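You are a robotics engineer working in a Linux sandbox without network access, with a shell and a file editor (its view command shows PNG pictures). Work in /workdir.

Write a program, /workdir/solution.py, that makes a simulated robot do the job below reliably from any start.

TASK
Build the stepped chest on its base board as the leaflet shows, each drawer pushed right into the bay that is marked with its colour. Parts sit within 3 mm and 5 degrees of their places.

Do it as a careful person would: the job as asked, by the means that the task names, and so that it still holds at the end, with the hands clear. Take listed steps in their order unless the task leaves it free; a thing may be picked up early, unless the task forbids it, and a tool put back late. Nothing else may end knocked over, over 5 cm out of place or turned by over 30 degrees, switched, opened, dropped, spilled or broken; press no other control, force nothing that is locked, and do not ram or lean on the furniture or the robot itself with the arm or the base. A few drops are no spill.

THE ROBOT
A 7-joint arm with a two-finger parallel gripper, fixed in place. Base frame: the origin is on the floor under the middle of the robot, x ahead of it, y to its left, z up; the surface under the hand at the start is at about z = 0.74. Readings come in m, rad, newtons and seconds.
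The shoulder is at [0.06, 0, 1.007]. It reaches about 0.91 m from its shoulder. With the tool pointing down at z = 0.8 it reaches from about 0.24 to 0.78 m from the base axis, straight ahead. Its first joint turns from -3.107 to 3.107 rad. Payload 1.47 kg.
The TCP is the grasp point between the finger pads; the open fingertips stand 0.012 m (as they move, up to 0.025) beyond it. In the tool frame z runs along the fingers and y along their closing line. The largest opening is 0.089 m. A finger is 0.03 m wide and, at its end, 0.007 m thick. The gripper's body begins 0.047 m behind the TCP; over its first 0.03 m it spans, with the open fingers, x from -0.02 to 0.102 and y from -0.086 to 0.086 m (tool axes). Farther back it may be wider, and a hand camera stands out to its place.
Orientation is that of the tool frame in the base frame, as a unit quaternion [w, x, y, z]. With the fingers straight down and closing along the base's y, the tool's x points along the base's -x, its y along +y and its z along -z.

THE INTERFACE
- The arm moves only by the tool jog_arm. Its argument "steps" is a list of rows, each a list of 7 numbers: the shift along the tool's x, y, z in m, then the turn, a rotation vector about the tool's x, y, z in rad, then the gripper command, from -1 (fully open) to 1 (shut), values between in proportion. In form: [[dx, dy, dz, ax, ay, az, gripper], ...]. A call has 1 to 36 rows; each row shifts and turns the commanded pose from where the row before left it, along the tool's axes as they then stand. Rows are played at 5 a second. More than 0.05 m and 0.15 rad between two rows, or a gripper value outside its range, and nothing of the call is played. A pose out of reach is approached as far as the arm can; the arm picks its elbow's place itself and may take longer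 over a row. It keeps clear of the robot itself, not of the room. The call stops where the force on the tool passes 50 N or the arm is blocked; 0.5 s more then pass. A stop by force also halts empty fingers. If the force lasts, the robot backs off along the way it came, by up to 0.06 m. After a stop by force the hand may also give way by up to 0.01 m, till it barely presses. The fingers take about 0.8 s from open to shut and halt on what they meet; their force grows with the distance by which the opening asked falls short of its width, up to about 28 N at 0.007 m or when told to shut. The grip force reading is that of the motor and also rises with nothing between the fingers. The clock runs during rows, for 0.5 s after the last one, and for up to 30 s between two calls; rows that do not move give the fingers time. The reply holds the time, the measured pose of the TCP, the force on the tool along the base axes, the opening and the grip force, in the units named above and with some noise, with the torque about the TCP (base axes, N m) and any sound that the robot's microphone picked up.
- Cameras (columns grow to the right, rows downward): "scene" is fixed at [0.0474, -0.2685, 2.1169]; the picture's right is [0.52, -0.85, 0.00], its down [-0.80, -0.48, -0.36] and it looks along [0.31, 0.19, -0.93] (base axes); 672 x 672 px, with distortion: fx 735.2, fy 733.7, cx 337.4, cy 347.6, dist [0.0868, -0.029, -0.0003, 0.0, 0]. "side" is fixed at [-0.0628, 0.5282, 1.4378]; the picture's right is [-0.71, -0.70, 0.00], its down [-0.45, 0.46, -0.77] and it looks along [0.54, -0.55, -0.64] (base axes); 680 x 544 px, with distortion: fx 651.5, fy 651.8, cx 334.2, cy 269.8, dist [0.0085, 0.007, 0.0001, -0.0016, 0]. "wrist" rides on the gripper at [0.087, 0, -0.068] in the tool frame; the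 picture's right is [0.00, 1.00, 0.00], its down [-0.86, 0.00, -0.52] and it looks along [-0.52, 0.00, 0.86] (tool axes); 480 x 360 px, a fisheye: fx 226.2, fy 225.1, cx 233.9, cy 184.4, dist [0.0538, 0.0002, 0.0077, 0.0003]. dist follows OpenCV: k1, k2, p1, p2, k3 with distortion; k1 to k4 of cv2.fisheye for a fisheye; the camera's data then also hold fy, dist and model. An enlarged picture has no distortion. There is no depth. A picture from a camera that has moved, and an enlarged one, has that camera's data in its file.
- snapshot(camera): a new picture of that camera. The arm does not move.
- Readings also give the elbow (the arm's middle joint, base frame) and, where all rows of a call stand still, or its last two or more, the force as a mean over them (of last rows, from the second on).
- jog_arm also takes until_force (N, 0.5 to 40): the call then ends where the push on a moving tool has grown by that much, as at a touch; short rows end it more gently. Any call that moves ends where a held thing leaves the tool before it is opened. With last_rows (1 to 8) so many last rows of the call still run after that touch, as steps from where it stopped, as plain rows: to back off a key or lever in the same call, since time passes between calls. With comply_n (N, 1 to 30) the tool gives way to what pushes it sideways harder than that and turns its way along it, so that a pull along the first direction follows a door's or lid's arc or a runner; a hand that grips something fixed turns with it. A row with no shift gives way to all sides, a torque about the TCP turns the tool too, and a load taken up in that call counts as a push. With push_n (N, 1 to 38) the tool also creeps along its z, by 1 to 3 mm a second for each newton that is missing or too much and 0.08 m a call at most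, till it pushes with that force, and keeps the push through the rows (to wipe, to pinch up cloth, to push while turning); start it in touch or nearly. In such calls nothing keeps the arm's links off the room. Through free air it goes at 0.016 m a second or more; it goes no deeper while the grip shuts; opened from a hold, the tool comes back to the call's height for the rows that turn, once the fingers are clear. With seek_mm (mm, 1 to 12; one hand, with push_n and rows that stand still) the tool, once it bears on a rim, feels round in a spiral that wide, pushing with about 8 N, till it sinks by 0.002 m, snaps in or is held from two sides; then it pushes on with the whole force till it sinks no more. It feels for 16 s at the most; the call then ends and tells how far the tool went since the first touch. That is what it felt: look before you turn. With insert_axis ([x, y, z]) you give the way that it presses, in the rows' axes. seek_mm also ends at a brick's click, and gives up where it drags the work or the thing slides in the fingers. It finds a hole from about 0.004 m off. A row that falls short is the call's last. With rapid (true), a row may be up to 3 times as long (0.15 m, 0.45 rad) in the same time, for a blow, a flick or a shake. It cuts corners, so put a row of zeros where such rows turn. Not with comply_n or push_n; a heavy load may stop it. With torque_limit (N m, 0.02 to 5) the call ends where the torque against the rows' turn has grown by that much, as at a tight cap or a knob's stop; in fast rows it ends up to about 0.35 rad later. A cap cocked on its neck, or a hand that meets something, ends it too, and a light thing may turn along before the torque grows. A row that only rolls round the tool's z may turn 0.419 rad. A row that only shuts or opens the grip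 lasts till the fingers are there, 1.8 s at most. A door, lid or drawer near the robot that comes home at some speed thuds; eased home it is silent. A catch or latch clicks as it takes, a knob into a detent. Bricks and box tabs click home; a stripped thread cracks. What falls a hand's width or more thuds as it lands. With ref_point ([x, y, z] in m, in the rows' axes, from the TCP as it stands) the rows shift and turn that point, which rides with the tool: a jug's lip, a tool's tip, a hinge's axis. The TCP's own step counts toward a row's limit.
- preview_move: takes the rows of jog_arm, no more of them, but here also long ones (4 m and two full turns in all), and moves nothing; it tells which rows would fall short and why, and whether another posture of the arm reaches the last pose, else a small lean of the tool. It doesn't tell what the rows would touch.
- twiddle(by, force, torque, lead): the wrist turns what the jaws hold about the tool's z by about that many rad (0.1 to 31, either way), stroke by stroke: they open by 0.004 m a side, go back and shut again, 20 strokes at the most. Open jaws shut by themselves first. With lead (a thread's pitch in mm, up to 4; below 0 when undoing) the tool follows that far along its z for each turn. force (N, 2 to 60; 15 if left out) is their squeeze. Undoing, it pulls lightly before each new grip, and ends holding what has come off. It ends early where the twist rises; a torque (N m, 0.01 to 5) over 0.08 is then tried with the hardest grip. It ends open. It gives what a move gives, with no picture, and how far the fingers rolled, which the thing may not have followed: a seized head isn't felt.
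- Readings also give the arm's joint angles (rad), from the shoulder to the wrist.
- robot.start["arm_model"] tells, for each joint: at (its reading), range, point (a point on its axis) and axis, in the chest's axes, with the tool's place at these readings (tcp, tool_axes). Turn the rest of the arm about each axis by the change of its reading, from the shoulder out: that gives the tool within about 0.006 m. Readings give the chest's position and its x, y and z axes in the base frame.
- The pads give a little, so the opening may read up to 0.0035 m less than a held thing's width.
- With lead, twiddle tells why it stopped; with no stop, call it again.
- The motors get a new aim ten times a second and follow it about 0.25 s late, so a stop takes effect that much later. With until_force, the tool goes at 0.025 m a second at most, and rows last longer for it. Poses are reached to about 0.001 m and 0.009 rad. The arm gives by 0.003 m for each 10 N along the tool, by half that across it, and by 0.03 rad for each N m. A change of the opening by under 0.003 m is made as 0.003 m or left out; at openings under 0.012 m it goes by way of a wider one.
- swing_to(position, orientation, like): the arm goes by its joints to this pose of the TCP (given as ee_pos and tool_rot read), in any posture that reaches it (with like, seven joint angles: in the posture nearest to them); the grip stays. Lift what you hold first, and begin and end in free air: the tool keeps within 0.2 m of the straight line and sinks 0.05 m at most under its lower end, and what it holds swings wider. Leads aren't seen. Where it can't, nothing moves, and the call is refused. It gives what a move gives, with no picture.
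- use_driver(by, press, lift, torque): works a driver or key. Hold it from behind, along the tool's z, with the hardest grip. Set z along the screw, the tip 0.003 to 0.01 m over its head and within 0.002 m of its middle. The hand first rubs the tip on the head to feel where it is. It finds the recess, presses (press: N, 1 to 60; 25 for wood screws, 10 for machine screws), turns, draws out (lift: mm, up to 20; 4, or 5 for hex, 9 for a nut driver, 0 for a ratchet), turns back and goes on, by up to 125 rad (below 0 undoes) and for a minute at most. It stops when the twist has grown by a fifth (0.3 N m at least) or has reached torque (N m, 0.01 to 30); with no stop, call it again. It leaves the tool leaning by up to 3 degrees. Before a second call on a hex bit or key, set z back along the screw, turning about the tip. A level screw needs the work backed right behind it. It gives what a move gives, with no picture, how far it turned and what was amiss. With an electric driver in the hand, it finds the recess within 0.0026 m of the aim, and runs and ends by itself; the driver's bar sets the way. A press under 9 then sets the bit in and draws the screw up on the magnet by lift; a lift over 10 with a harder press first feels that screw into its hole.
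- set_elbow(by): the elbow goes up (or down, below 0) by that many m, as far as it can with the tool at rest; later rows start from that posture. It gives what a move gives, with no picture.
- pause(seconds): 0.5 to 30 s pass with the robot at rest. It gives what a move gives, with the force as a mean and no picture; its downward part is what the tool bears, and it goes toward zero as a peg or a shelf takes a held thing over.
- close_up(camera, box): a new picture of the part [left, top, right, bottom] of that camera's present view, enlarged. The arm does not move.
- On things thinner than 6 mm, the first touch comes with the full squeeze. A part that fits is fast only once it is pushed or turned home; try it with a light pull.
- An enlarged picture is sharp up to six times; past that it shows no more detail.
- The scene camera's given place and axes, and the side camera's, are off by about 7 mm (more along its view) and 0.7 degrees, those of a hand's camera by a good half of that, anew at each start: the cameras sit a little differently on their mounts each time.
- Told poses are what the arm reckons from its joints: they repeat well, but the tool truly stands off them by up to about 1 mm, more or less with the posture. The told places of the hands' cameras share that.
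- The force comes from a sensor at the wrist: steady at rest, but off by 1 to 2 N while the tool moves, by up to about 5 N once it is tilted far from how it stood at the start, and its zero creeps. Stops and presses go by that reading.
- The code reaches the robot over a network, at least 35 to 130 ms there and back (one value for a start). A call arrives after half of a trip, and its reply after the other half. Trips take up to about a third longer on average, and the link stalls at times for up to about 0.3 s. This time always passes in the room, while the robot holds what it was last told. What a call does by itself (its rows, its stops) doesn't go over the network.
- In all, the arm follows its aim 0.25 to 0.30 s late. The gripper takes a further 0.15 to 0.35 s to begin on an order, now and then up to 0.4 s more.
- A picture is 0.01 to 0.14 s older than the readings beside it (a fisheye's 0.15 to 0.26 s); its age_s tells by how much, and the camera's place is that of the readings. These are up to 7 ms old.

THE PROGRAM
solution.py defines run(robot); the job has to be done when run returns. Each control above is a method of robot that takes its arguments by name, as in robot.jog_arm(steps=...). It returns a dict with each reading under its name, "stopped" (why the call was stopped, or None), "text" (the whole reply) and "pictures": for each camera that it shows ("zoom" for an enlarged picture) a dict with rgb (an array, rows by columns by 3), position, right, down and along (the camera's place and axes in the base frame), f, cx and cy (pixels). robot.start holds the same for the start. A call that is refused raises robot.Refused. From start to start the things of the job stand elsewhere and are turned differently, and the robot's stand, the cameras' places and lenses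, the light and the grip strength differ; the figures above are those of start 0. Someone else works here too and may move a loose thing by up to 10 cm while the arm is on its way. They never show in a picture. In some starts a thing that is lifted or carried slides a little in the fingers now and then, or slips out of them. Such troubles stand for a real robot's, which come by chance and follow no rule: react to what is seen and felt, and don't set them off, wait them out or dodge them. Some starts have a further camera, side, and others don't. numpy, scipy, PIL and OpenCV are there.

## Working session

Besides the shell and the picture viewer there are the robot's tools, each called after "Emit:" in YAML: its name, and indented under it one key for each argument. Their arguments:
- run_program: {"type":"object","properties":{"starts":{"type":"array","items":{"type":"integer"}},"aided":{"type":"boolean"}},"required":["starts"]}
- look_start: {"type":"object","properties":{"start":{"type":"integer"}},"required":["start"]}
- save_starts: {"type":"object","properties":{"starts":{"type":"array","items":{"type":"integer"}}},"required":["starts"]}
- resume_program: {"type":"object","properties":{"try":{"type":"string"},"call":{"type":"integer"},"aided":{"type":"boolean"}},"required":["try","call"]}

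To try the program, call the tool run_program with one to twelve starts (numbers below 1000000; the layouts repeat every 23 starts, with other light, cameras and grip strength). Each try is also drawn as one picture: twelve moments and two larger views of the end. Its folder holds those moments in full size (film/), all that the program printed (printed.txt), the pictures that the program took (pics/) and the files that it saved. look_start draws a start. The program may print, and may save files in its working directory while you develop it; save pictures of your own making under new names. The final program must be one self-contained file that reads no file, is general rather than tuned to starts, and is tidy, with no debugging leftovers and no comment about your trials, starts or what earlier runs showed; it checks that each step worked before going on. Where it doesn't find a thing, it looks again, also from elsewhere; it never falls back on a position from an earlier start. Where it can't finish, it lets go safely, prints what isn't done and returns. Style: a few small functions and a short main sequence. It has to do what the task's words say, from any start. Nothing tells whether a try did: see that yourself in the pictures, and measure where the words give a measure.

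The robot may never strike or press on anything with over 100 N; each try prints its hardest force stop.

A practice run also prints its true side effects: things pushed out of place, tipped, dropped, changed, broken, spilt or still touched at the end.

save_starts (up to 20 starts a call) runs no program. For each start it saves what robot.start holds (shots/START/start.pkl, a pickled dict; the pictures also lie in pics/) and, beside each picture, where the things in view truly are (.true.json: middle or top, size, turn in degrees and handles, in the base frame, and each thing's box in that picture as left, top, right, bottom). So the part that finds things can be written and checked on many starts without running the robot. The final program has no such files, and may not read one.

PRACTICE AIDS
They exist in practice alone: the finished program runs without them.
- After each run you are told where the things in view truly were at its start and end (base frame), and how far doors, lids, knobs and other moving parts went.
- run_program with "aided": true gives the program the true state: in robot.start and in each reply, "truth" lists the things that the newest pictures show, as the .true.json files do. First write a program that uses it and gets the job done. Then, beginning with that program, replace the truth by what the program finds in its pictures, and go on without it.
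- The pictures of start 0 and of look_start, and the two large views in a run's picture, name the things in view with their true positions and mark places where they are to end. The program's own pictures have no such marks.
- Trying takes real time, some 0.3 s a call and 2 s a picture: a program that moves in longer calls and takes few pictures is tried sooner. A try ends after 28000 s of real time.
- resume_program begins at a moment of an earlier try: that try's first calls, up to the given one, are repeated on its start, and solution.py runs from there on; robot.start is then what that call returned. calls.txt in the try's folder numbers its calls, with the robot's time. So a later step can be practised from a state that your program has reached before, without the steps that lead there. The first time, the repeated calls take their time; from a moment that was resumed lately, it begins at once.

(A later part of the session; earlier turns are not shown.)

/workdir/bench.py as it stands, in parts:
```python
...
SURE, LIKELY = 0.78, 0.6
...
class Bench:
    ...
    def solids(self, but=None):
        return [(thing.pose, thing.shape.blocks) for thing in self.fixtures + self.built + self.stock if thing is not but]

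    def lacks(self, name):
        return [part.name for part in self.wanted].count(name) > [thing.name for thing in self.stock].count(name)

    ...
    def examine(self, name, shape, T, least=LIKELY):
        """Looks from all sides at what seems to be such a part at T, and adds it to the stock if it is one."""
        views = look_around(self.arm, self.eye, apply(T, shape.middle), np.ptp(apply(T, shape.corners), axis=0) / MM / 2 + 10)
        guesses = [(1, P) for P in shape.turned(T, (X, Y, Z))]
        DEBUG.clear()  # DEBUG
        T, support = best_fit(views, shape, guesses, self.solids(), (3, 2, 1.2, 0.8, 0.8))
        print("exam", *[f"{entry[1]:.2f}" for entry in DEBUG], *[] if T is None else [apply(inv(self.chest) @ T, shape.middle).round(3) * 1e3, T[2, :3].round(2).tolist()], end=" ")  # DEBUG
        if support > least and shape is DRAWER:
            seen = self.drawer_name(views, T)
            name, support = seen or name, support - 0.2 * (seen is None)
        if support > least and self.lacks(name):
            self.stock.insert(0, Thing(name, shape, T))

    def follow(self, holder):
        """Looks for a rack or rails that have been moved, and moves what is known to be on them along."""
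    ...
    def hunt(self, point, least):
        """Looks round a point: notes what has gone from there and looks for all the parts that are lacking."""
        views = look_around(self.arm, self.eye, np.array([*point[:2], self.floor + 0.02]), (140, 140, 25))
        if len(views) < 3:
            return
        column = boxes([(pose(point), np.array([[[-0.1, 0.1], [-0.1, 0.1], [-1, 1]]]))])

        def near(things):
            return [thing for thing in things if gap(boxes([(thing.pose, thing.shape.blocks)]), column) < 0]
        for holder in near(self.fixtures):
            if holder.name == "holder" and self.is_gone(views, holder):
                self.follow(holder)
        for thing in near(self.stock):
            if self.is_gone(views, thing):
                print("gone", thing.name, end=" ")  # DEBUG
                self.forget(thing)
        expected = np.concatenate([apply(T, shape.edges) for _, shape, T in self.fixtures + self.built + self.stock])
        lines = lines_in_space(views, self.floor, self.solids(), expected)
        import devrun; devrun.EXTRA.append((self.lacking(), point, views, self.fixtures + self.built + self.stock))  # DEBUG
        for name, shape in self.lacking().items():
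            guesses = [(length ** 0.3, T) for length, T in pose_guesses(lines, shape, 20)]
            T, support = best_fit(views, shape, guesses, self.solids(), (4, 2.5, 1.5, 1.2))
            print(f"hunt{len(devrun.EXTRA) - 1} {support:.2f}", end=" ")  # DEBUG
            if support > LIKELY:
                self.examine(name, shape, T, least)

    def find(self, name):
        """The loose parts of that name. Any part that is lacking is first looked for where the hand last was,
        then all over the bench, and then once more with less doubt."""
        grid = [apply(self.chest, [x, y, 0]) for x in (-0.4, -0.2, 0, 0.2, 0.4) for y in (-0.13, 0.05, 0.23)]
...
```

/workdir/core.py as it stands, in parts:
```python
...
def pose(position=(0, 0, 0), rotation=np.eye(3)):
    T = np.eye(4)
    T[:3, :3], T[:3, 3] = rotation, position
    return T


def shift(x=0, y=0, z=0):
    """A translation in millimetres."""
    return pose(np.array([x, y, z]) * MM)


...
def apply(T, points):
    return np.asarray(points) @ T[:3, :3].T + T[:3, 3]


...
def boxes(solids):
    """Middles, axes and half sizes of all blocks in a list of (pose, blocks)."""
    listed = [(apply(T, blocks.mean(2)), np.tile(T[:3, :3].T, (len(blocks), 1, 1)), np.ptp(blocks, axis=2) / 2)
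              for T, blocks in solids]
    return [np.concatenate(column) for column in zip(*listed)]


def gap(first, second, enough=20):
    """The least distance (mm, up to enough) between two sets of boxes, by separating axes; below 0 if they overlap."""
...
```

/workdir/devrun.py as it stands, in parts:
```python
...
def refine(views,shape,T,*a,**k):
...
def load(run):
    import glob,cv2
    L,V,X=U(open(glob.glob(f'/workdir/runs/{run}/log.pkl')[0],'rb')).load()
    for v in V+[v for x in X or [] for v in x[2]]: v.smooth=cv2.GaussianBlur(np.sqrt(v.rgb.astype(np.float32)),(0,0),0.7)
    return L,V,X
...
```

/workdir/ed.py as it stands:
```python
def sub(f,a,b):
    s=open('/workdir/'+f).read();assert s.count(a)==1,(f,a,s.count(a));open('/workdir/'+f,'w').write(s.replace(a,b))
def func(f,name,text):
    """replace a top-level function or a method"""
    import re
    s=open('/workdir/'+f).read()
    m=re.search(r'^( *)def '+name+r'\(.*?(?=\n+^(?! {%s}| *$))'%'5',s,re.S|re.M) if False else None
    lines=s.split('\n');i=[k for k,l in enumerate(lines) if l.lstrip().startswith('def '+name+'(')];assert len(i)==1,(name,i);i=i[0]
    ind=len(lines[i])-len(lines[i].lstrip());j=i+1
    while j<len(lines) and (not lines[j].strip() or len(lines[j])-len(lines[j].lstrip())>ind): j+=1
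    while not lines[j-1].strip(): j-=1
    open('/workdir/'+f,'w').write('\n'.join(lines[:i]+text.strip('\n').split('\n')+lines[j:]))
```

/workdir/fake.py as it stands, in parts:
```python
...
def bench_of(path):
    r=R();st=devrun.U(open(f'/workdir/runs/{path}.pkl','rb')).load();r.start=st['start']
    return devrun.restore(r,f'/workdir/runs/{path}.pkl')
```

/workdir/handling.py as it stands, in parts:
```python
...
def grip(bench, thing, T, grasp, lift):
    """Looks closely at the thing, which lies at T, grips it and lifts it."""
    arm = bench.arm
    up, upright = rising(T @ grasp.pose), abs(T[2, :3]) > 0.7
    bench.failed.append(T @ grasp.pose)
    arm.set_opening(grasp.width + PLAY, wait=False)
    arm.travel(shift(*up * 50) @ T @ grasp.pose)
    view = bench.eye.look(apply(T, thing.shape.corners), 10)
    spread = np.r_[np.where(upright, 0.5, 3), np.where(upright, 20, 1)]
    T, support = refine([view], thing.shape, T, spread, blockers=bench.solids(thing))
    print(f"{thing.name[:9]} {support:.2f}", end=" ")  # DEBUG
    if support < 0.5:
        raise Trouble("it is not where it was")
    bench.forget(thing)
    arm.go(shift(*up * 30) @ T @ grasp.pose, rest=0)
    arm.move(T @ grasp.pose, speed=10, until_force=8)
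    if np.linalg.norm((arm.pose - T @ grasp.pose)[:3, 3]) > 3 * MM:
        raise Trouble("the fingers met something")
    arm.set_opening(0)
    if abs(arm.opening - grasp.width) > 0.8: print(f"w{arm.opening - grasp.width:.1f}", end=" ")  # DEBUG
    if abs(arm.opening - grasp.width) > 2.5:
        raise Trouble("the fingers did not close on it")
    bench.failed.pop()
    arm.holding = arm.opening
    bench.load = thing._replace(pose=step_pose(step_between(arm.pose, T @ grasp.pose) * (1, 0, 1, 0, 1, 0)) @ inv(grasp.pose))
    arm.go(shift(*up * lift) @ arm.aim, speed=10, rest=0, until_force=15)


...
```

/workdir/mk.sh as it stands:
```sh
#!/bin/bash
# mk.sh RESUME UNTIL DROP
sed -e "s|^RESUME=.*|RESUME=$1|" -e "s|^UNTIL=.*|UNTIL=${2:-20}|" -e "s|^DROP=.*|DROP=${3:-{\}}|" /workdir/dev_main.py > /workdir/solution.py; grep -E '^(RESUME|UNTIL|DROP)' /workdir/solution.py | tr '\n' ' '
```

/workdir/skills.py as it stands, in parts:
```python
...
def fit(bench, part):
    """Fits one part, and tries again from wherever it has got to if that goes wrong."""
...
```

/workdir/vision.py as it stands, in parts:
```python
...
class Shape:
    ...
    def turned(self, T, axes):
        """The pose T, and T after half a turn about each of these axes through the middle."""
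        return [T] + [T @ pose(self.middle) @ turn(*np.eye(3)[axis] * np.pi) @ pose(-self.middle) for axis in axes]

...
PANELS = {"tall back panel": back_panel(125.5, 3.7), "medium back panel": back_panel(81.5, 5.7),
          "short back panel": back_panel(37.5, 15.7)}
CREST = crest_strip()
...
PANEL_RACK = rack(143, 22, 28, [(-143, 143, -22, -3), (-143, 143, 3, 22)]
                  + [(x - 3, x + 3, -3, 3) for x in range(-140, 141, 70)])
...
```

View /workdir/m0.png

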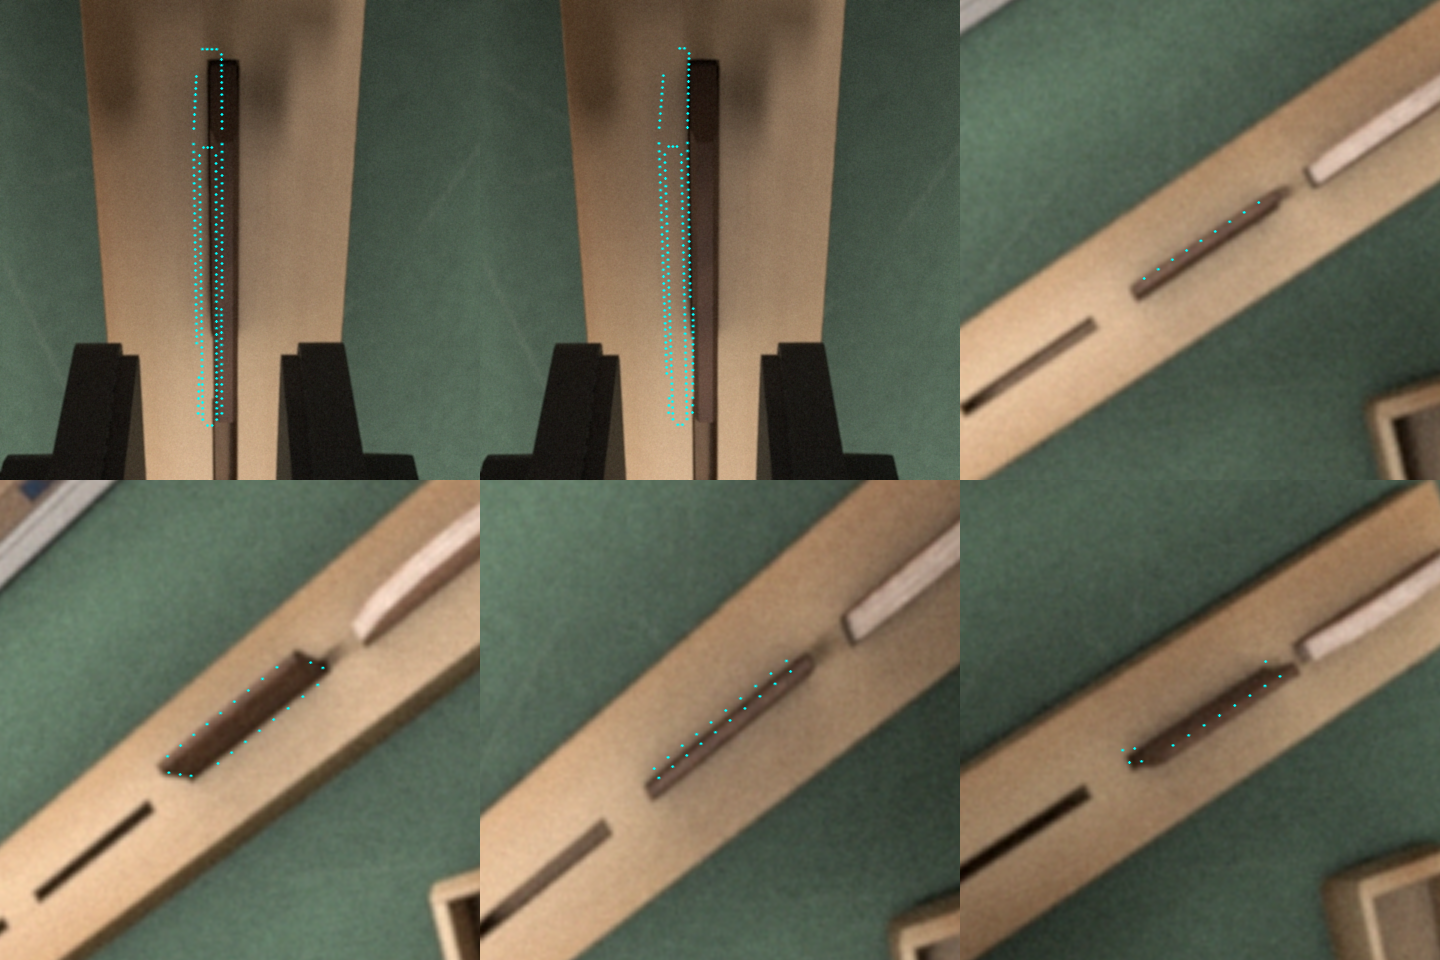

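```bash
cd /workdir; python3 - <<'E'
from ed import *
sub('handling.py','''    T, support = refine([view], thing.shape, T, spread, blockers=bench.solids(thing))
''','''    T, support = max((refine([view], thing.shape, shift(*(T @ grasp.pose)[:3, 1] * aside) @ T, spread, blockers=bench.solids(thing))
                      for aside in (0, 2.5, -2.5)), key=lambda fit: fit[1])
''')
sub('bench.py','''        guesses = [(1, P) for P in shape.turned(T, (X, Y, Z))]
''','''        thin = np.eye(3)[np.ptp(shape.corners, axis=0).argmin()]
        guesses = [(1, P) for P in shape.turned(T, (X, Y, Z)) + [T @ shift(*thin * 2.5), T @ shift(*thin * -2.5)]]
''')
sub('bench.py','''        expected = np.concatenate([apply(T, shape.edges)''','''        for name, shape, T in near(self.homes):
            if self.lacks(name) and gap(boxes([(T, shape.core)]), boxes(self.solids())) > 0:
                if refine(views, shape, T, (2, 2, 0.5, 10, 10, 10), (3, 2, 1.5, 1.2), self.solids())[1] > 0.45:
                    self.examine(name, shape, T, SURE)
        expected = np.concatenate([apply(T, shape.edges)''')
E
cat > t23.py <<'E'
import devrun,fake
from skills import *
L,V,X_=devrun.load('026_start2');b=fake.bench_of('026_start2/cp6')
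import bench as B
for k,x in enumerate(X_): print(k,x[1].round(2).tolist(),end=' ')
B.look_around=lambda *a:X_[1][2]
h=[f for f in b.fixtures if f.shape is PANEL_RACK][0];b.fixtures=[f for f in b.fixtures if f.name!='rails']
for t in b.homes[-4:]: print(t.name,refine(X_[0][2], t.shape, t.pose, (2, 2, 0.5, 10, 10, 10), (3, 2, 1.5, 1.2), b.solids()[:6])[1])
print('gone',refine(X_[1][2], h.shape, h.pose, (1, 1, 0.5, 5, 5, 8), (2, 1.5, 1.2), b.solids(h))[1])
b.follow(h);print([(t.name,t.pose[:2,3]*1e3) for t in b.stock if t.shape in(CREST,PANELS['short back panel'])])
l=[l for l in L if 36 in l['ids']][0]
for a in (0,2.5,-2.5): print(refine([V[36]],l['shape'],l['T0']@shift(y=a),l['a'][0],blockers=b.solids()[:6])[1])
E
python3 t23.py; ./mk.sh None
```

```text
0 [0.63, -0.31, 0.85] 1 [0.61, -0.06, 0.79] 2 [0.56, -0.13, 0.76] 3 [0.56, 0.07, 0.76] 4 [0.74, -0.13, 0.76] 5 [0.74, 0.07, 0.76] 6 [0.38, -0.13, 0.76] 7 [0.38, 0.07, 0.76] 8 [0.66, -0.07, 0.79] tall back panel 0.24911583777637245
medium back panel 0.4428809433514785
short back panel 0.47132428896301803
crest strip 0.8515832749447306
gone 0.18729347056935614
follow 0.98 [ 1.8 85.3] follow 0.67 [ -0.5 107.3] follow 0.64 [ -3.3 134.3] follow 0.72 [ 4.1 63.7] [('short back panel', array([ 631.4, -220.9])), ('crest strip', array([ 637.1, -291.5]))]
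0.38267578057629
0.34963453505285524
0.7257508749555802
RESUME=None UNTIL=20 DROP={} 
```

```bash
cd /workdir; python3 - <<'E'
from ed import *
sub('bench.py','''        for name, shape, T in near(self.homes):
            if self.lacks(name) and gap(boxes([(T, shape.core)]), boxes(self.solids())) > 0:
                if refine(views, shape, T, (2, 2, 0.5, 10, 10, 10), (3, 2, 1.5, 1.2), self.solids())[1] > 0.45:
                    self.examine(name, shape, T, SURE)
''','')
sub('bench.py','''                self.examine(name, shape, T, least)
''','''                self.examine(name, shape, T, least)
        for name, shape, T in near(self.homes):
            if self.lacks(name) and gap(boxes([(T, shape.core)]), boxes(self.solids())) > 0:
                self.examine(name, shape, T, SURE)
''')
E
./mk.sh None
```

```text
RESUME=None UNTIL=20 DROP={} 
```

Emit:
run_program:
  starts: [0,2,5,6,7,8]

```text
start 0: the program ran to its end; ended at 1149 s after 656 calls; force stops 0; side effects: none; picture: runs/027_start0/film.png
truly, at the start (base frame, m): tall end upright middle [0.686, 0.182, 0.819], turned -61.0 degrees; tall inner upright middle [0.736, 0.093, 0.819], turned -61.0 degrees; medium upright middle [0.662, 0.224, 0.797], turned -61.0 degrees; short upright middle [0.711, 0.138, 0.775], turned -61.0 degrees; tall back panel middle [0.648, -0.281, 0.807], turned -90.0 degrees; medium back panel middle [0.648, -0.212, 0.787], turned -90.0 degrees; short back panel middle [0.647, -0.351, 0.775], turned -90.0 degrees; wide top board middle [0.335, 0.253, 0.764], turned -88.0 degrees; narrow top board middle [0.338, 0.15, 0.764], turned -88.0 degrees; narrow top board middle [0.341, 0.057, 0.764], turned -88.0 degrees; crest strip middle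 [0.647, -0.421, 0.77], turned -90.0 degrees; blue chest drawer middle [0.496, -0.339, 0.758], turned 99.0 degrees; shelf board middle [0.458, 0.334, 0.763], turned -68.0 degrees; blue chest drawer middle [0.347, -0.231, 0.758], turned -82.0 degrees; shelf board middle [0.49, 0.255, 0.763], turned -68.0 degrees; blue chest drawer middle [0.348, -0.447, 0.758], turned -79.0 degrees
truly, at the end (base frame, m): tall end upright middle [0.516, 0.056, 0.819], turned -90.0 degrees; tall inner upright middle [0.516, -0.003, 0.819], turned -90.0 degrees; medium upright middle [0.516, -0.06, 0.797], turned -90.0 degrees; short upright middle [0.516, -0.115, 0.775], turned -90.0 degrees; tall back panel middle [0.553, 0.027, 0.821], turned -90.0 degrees; medium back panel middle [0.553, -0.029, 0.799], turned -90.0 degrees; short back panel middle [0.553, -0.087, 0.777], turned -90.0 degrees; wide top board middle [0.516, 0.028, 0.888], turned -90.0 degrees; narrow top board middle [0.516, -0.092, 0.8], turned -90.0 degrees; narrow top board middle [0.516, -0.035, 0.844], turned -90.0 degrees; crest strip middle [0.545, 0.028, 0.9], turned -90.0 degrees; blue chest drawer middle [0.505, 0.027, 0.776], turned -90.0 degrees; shelf board middle [0.511, 0.028, 0.843], turned -90.0 degrees; blue chest drawer middle [0.504, 0.028, 0.82], turned -90.0 degrees; shelf board middle [0.511, 0.027, 0.799], turned -90.0 degrees; blue chest drawer middle [0.505, 0.027, 0.864], turned -90.0 degrees
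built 20 | middle bay drawer: it slipped out of the fingers @477  [] cpu 68

start 2: the program ran to its end; ended at 880 s after 520 calls; force stops 0; side effects: none; picture: runs/027_start2/film.png
truly, at the start (base frame, m): tall end upright middle [0.667, 0.249, 0.819], turned -71.0 degrees; tall inner upright middle [0.701, 0.153, 0.819], turned -71.0 degrees; medium upright middle [0.651, 0.294, 0.797], turned -71.0 degrees; short upright middle [0.683, 0.202, 0.775], turned -71.0 degrees; tall back panel middle [0.621, -0.237, 0.807], turned -85.0 degrees; medium back panel middle [0.615, -0.168, 0.787], turned -85.0 degrees; short back panel middle [0.628, -0.307, 0.775], turned -85.0 degrees; wide top board middle [0.323, 0.389, 0.764], turned -90.0 degrees; narrow top board middle [0.323, 0.285, 0.764], turned -90.0 degrees; narrow top board middle [0.324, 0.192, 0.764], turned -90.0 degrees; crest strip middle [0.634, -0.377, 0.77], turned -85.0 degrees; blue chest drawer middle [0.498, -0.231, 0.758], turned -109.0 degrees; shelf board middle [0.438, 0.476, 0.763], turned -65.0 degrees; blue chest drawer middle [0.355, -0.119, 0.758], turned -124.0 degrees; shelf board middle [0.474, 0.399, 0.763], turned -65.0 degrees; blue chest drawer middle [0.363, -0.325, 0.758], turned 57.0 degrees
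truly, at the end (base frame, m): tall end upright middle [0.516, 0.156, 0.819], turned -90.0 degrees; tall inner upright middle [0.516, 0.097, 0.819], turned -90.0 degrees; medium upright middle [0.516, 0.04, 0.797], turned -90.0 degrees; short upright middle [0.515, -0.015, 0.775], turned -90.0 degrees; tall back panel middle [0.553, 0.128, 0.821], turned -90.0 degrees; medium back panel middle [0.553, 0.071, 0.799], turned -90.0 degrees; short back panel middle [0.553, 0.013, 0.777], turned -90.0 degrees; wide top board middle [0.516, 0.127, 0.888], turned -90.0 degrees; narrow top board middle [0.516, 0.065, 0.844], turned -90.0 degrees; narrow top board middle [0.515, 0.008, 0.8], turned -90.0 degrees; crest strip middle [0.633, -0.377, 0.77], turned -85.0 degrees; blue chest drawer middle [0.505, 0.128, 0.776], turned -90.0 degrees; shelf board middle [0.51, 0.128, 0.799], turned -90.0 degrees; blue chest drawer middle [0.355, -0.119, 0.758], turned -124.0 degrees; shelf board middle [0.511, 0.07, 0.799], turned -90.0 degrees; blue chest drawer middle [0.363, -0.325, 0.758], turned 57.0 degrees
built 14 | shelf board: it slipped out of the fingers @345  | left bay drawer: the arm cannot rise @432  | left bay drawer: the arm cannot rise @440  | left bay drawer: the arm cannot rise @448  | left bay drawer: the arm cannot rise @456  | left bay drawer: the arm cannot rise @464  | left bay drawer: the arm cannot rise @472  | left bay drawer: the arm cannot rise @480  | left bay drawer: the arm cannot rise @488  | left bay drawer: the arm cannot rise @496  | left bay drawer: the arm cannot rise @504  | left bay drawer: the arm cannot rise @512  | left bay drawer: the arm cannot rise @520  ['TROUBLE it could not be fitted'] cpu 81

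start 5: the program ran to its end; ended at 1236 s after 745 calls; force stops 0; side effects: none; picture: runs/027_start5/film.png
truly, at the start (base frame, m): tall end upright middle [0.662, 0.192, 0.819], turned -61.0 degrees; tall inner upright middle [0.712, 0.103, 0.819], turned -61.0 degrees; medium upright middle [0.639, 0.234, 0.797], turned -61.0 degrees; short upright middle [0.687, 0.148, 0.775], turned -61.0 degrees; tall back panel middle [0.604, -0.389, 0.807], turned -89.0 degrees; medium back panel middle [0.603, -0.319, 0.787], turned -89.0 degrees; short back panel middle [0.605, -0.459, 0.775], turned -89.0 degrees; wide top board middle [0.374, 0.235, 0.764], turned -100.0 degrees; narrow top board middle [0.357, 0.133, 0.764], turned -100.0 degrees; narrow top board middle [0.342, 0.042, 0.764], turned -100.0 degrees; crest strip middle [0.605, -0.529, 0.77], turned -89.0 degrees; blue chest drawer middle [0.489, -0.367, 0.758], turned -105.0 degrees; shelf board middle [0.481, 0.332, 0.763], turned -78.0 degrees; blue chest drawer middle [0.355, -0.236, 0.758], turned 173.0 degrees; shelf board middle [0.498, 0.249, 0.763], turned -78.0 degrees; blue chest drawer middle [0.376, -0.477, 0.758], turned 16.0 degrees
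truly, at the end (base frame, m): tall end upright middle [0.516, 0.005, 0.819], turned -90.0 degrees; tall inner upright middle [0.516, -0.054, 0.819], turned -90.0 degrees; medium upright middle [0.516, -0.111, 0.797], turned -90.0 degrees; short upright middle [0.516, -0.166, 0.775], turned -90.0 degrees; tall back panel middle [0.553, -0.024, 0.821], turned -90.0 degrees; medium back panel middle [0.553, -0.08, 0.799], turned -90.0 degrees; short back panel middle [0.553, -0.138, 0.777], turned 90.0 degrees; wide top board middle [0.516, -0.023, 0.888], turned -90.0 degrees; narrow top board middle [0.516, -0.143, 0.8], turned -90.0 degrees; narrow top board middle [0.516, -0.086, 0.844], turned -90.0 degrees; crest strip middle [0.605, -0.529, 0.77], turned -89.0 degrees; blue chest drawer middle [0.504, -0.023, 0.82], turned -90.0 degrees; shelf board middle [0.51, -0.08, 0.799], turned -90.0 degrees; blue chest drawer middle [0.504, -0.024, 0.864], turned -90.0 degrees; shelf board middle [0.511, -0.023, 0.843], turned -90.0 degrees; blue chest drawer middle [0.505, -0.024, 0.776], turned -90.0 degrees
built 19 | tall end upright: it slipped out of the fingers @54 w | tall end upright: it did not go in @144  | left bay drawer: it is not where it was @503  | left bay drawer: it slipped out of the fingers @544  ['TROUBLE it lies where the hand cannot get at it'] cpu 88

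start 6: the program ran to its end; ended at 1328 s after 736 calls; force stops 0; side effects: none; picture: runs/027_start6/film.png
truly, at the start (base frame, m): tall end upright middle [0.665, 0.326, 0.819], turned -88.0 degrees; tall inner upright middle [0.669, 0.224, 0.819], turned -88.0 degrees; medium upright middle [0.663, 0.374, 0.797], turned -88.0 degrees; short upright middle [0.667, 0.276, 0.775], turned -88.0 degrees; tall back panel middle [0.656, -0.316, 0.807], turned -94.0 degrees; medium back panel middle [0.661, -0.246, 0.787], turned -94.0 degrees; short back panel middle [0.651, -0.386, 0.775], turned -94.0 degrees; wide top board middle [0.408, 0.421, 0.764], turned -88.0 degrees; narrow top board middle [0.411, 0.317, 0.764], turned -88.0 degrees; narrow top board middle [0.415, 0.225, 0.764], turned -88.0 degrees; crest strip middle [0.647, -0.456, 0.77], turned -94.0 degrees; blue chest drawer middle [0.541, -0.318, 0.758], turned -90.0 degrees; shelf board middle [0.518, 0.378, 0.763], turned -80.0 degrees; blue chest drawer middle [0.411, -0.175, 0.758], turned 135.0 degrees; shelf board middle [0.533, 0.294, 0.763], turned -80.0 degrees; blue chest drawer middle [0.445, -0.474, 0.758], turned 18.0 degrees
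truly, at the end (base frame, m): tall end upright middle [0.566, 0.056, 0.819], turned -90.0 degrees; tall inner upright middle [0.566, -0.003, 0.819], turned -90.0 degrees; medium upright middle [0.566, -0.06, 0.797], turned -90.0 degrees; short upright middle [0.566, -0.115, 0.775], turned -90.0 degrees; tall back panel middle [0.603, 0.027, 0.821], turned -90.0 degrees; medium back panel middle [0.603, -0.03, 0.799], turned -90.0 degrees; short back panel middle [0.603, -0.086, 0.777], turned -90.0 degrees; wide top board middle [0.566, 0.027, 0.888], turned -90.0 degrees; narrow top board middle [0.566, -0.035, 0.844], turned -90.0 degrees; narrow top board middle [0.566, -0.092, 0.8], turned -90.0 degrees; crest strip middle [0.646, -0.456, 0.77], turned -94.0 degrees; blue chest drawer middle [0.555, 0.027, 0.776], turned -90.0 degrees; shelf board middle [0.561, -0.03, 0.799], turned -90.0 degrees; blue chest drawer middle [0.554, 0.027, 0.864], turned -90.0 degrees; shelf board middle [0.56, 0.027, 0.799], turned -89.0 degrees; blue chest drawer middle [0.554, 0.027, 0.82], turned -90.0 degrees
built 19 | tall inner upright: it slipped out of the fingers @75 w | short upright: it slipped out of the fingers @162  | left bay drawer: the arm did not arrive (out of reach) @565  ['TROUBLE it lies where the hand cannot get at it'] cpu 96

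start 7: the program ran to its end; ended at 1179 s after 635 calls; force stops 0; side effects: none; picture: runs/027_start7/film.png
truly, at the start (base frame, m): tall end upright middle [0.759, 0.162, 0.819], turned -80.0 degrees; tall inner upright middle [0.778, 0.062, 0.819], turned -80.0 degrees; medium upright middle [0.751, 0.209, 0.797], turned -80.0 degrees; short upright middle [0.768, 0.113, 0.775], turned -80.0 degrees; tall back panel middle [0.652, -0.364, 0.807], turned -94.0 degrees; medium back panel middle [0.657, -0.294, 0.787], turned -94.0 degrees; short back panel middle [0.648, -0.434, 0.775], turned -94.0 degrees; wide top board middle [0.389, 0.229, 0.764], turned -86.0 degrees; narrow top board middle [0.397, 0.126, 0.764], turned -86.0 degrees; narrow top board middle [0.403, 0.034, 0.764], turned -86.0 degrees; crest strip middle [0.643, -0.504, 0.77], turned -94.0 degrees; blue chest drawer middle [0.539, -0.386, 0.758], turned -85.0 degrees; shelf board middle [0.583, 0.288, 0.763], turned -75.0 degrees; blue chest drawer middle [0.43, -0.258, 0.758], turned -88.0 degrees; shelf board middle [0.605, 0.206, 0.763], turned -75.0 degrees; blue chest drawer middle [0.395, -0.493, 0.758], turned 158.0 degrees
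truly, at the end (base frame, m): tall end upright middle [0.566, 0.005, 0.819], turned -90.0 degrees; tall inner upright middle [0.566, -0.054, 0.819], turned -90.0 degrees; medium upright middle [0.565, -0.111, 0.797], turned -90.0 degrees; short upright middle [0.565, -0.166, 0.775], turned -90.0 degrees; tall back panel middle [0.603, -0.023, 0.821], turned -90.0 degrees; medium back panel middle [0.603, -0.081, 0.799], turned -90.0 degrees; short back panel middle [0.603, -0.138, 0.777], turned 90.0 degrees; wide top board middle [0.566, -0.024, 0.888], turned -90.0 degrees; narrow top board middle [0.566, -0.086, 0.844], turned -91.0 degrees; narrow top board middle [0.565, -0.143, 0.8], turned -90.0 degrees; crest strip middle [0.642, -0.504, 0.77], turned -94.0 degrees; blue chest drawer middle [0.555, -0.023, 0.776], turned -90.0 degrees; shelf board middle [0.561, -0.081, 0.799], turned 90.0 degrees; blue chest drawer middle [0.555, -0.024, 0.864], turned -90.0 degrees; shelf board middle [0.56, -0.024, 0.799], turned -90.0 degrees; blue chest drawer middle [0.554, -0.023, 0.82], turned -90.0 degrees
built 19 | shelf board: it slipped out of the fingers @367  ['TROUBLE it lies where the hand cannot get at it'] cpu 70

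start 8: the program ran to its end; ended at 1220 s after 718 calls; force stops 0; side effects: none; picture: runs/027_start8/film.png
truly, at the start (base frame, m): tall end upright middle [0.692, 0.076, 0.819], turned -54.0 degrees; tall inner upright middle [0.751, -0.007, 0.819], turned -54.0 degrees; medium upright middle [0.664, 0.115, 0.797], turned -54.0 degrees; short upright middle [0.721, 0.035, 0.775], turned -54.0 degrees; tall back panel middle [0.658, -0.327, 0.807], turned -100.0 degrees; medium back panel middle [0.67, -0.258, 0.787], turned -100.0 degrees; short back panel middle [0.646, -0.396, 0.775], turned -100.0 degrees; wide top board middle [0.367, 0.189, 0.764], turned -102.0 degrees; narrow top board middle [0.346, 0.088, 0.764], turned -102.0 degrees; narrow top board middle [0.328, -0.003, 0.764], turned -102.0 degrees; crest strip middle [0.634, -0.465, 0.77], turned -100.0 degrees; blue chest drawer middle [0.523, -0.404, 0.758], turned -93.0 degrees; shelf board middle [0.509, 0.233, 0.763], turned -103.0 degrees; blue chest drawer middle [0.361, -0.304, 0.758], turned -80.0 degrees; shelf board middle [0.489, 0.15, 0.763], turned -103.0 degrees; blue chest drawer middle [0.371, -0.556, 0.758], turned 61.0 degrees
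truly, at the end (base frame, m): tall end upright middle [0.516, -0.044, 0.819], turned -90.0 degrees; tall inner upright middle [0.516, -0.104, 0.819], turned -90.0 degrees; medium upright middle [0.516, -0.16, 0.797], turned -90.0 degrees; short upright middle [0.516, -0.215, 0.775], turned -90.0 degrees; tall back panel middle [0.553, -0.072, 0.821], turned -90.0 degrees; medium back panel middle [0.553, -0.13, 0.799], turned -90.0 degrees; short back panel middle [0.553, -0.187, 0.777], turned -90.0 degrees; wide top board middle [0.516, -0.073, 0.888], turned -90.0 degrees; narrow top board middle [0.516, -0.135, 0.844], turned -90.0 degrees; narrow top board middle [0.592, -0.203, 0.774], turned -77.0 degrees; crest strip middle [0.634, -0.465, 0.77], turned -100.0 degrees; blue chest drawer middle [0.505, -0.073, 0.82], turned -90.0 degrees; shelf board middle [0.512, -0.13, 0.799], turned -90.0 degrees; blue chest drawer middle [0.505, -0.073, 0.776], turned -90.0 degrees; shelf board middle [0.51, -0.073, 0.799], turned -90.0 degrees; blue chest drawer middle [0.504, -0.073, 0.864], turned -90.0 degrees
built 19 | shelf board: it slipped out of the fingers @360  | left bay drawer: the arm did not arrive (out of reach) @551  ['TROUBLE it lies where the hand cannot get at it'] cpu 80
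```

```bash
cd /workdir; ls; wc -l core.py vision.py hunt.py bench.py handling.py skills.py
```

```text
__pycache__
bench.py
build.py
core.py
dev.py
dev_drop.py
dev_main.py
devrun.py
ed.py
fake.py
final.py
fixedcam.py
g_base.py
g_rest.py
g_up.py
geo0.pkl
handling.py
hunt.py
lg.py
m0.png
m1.png
meas.py
mk.sh
mont.py
old
old2
p_base.pkl
p_up.pkl
pfit.py
pics
runs
shots
show.py
skills.py
solution.py
start0
t10.py
t11.py
t12.py
t13.py
t14.py
t15.py
t16.py
t17.py
t18.py
t19.py
t2.py
t20.py
t21.py
t22.py
t23.py
t24.py
t25.py
t3.py
t4.py
t5.py
t6.py
t7.py
t8.py
t9.py
t_surv.py
vision.py
  353 core.py
  363 vision.py
  149 hunt.py
  208 bench.py
  363 handling.py
  205 skills.py
 1641 total
```

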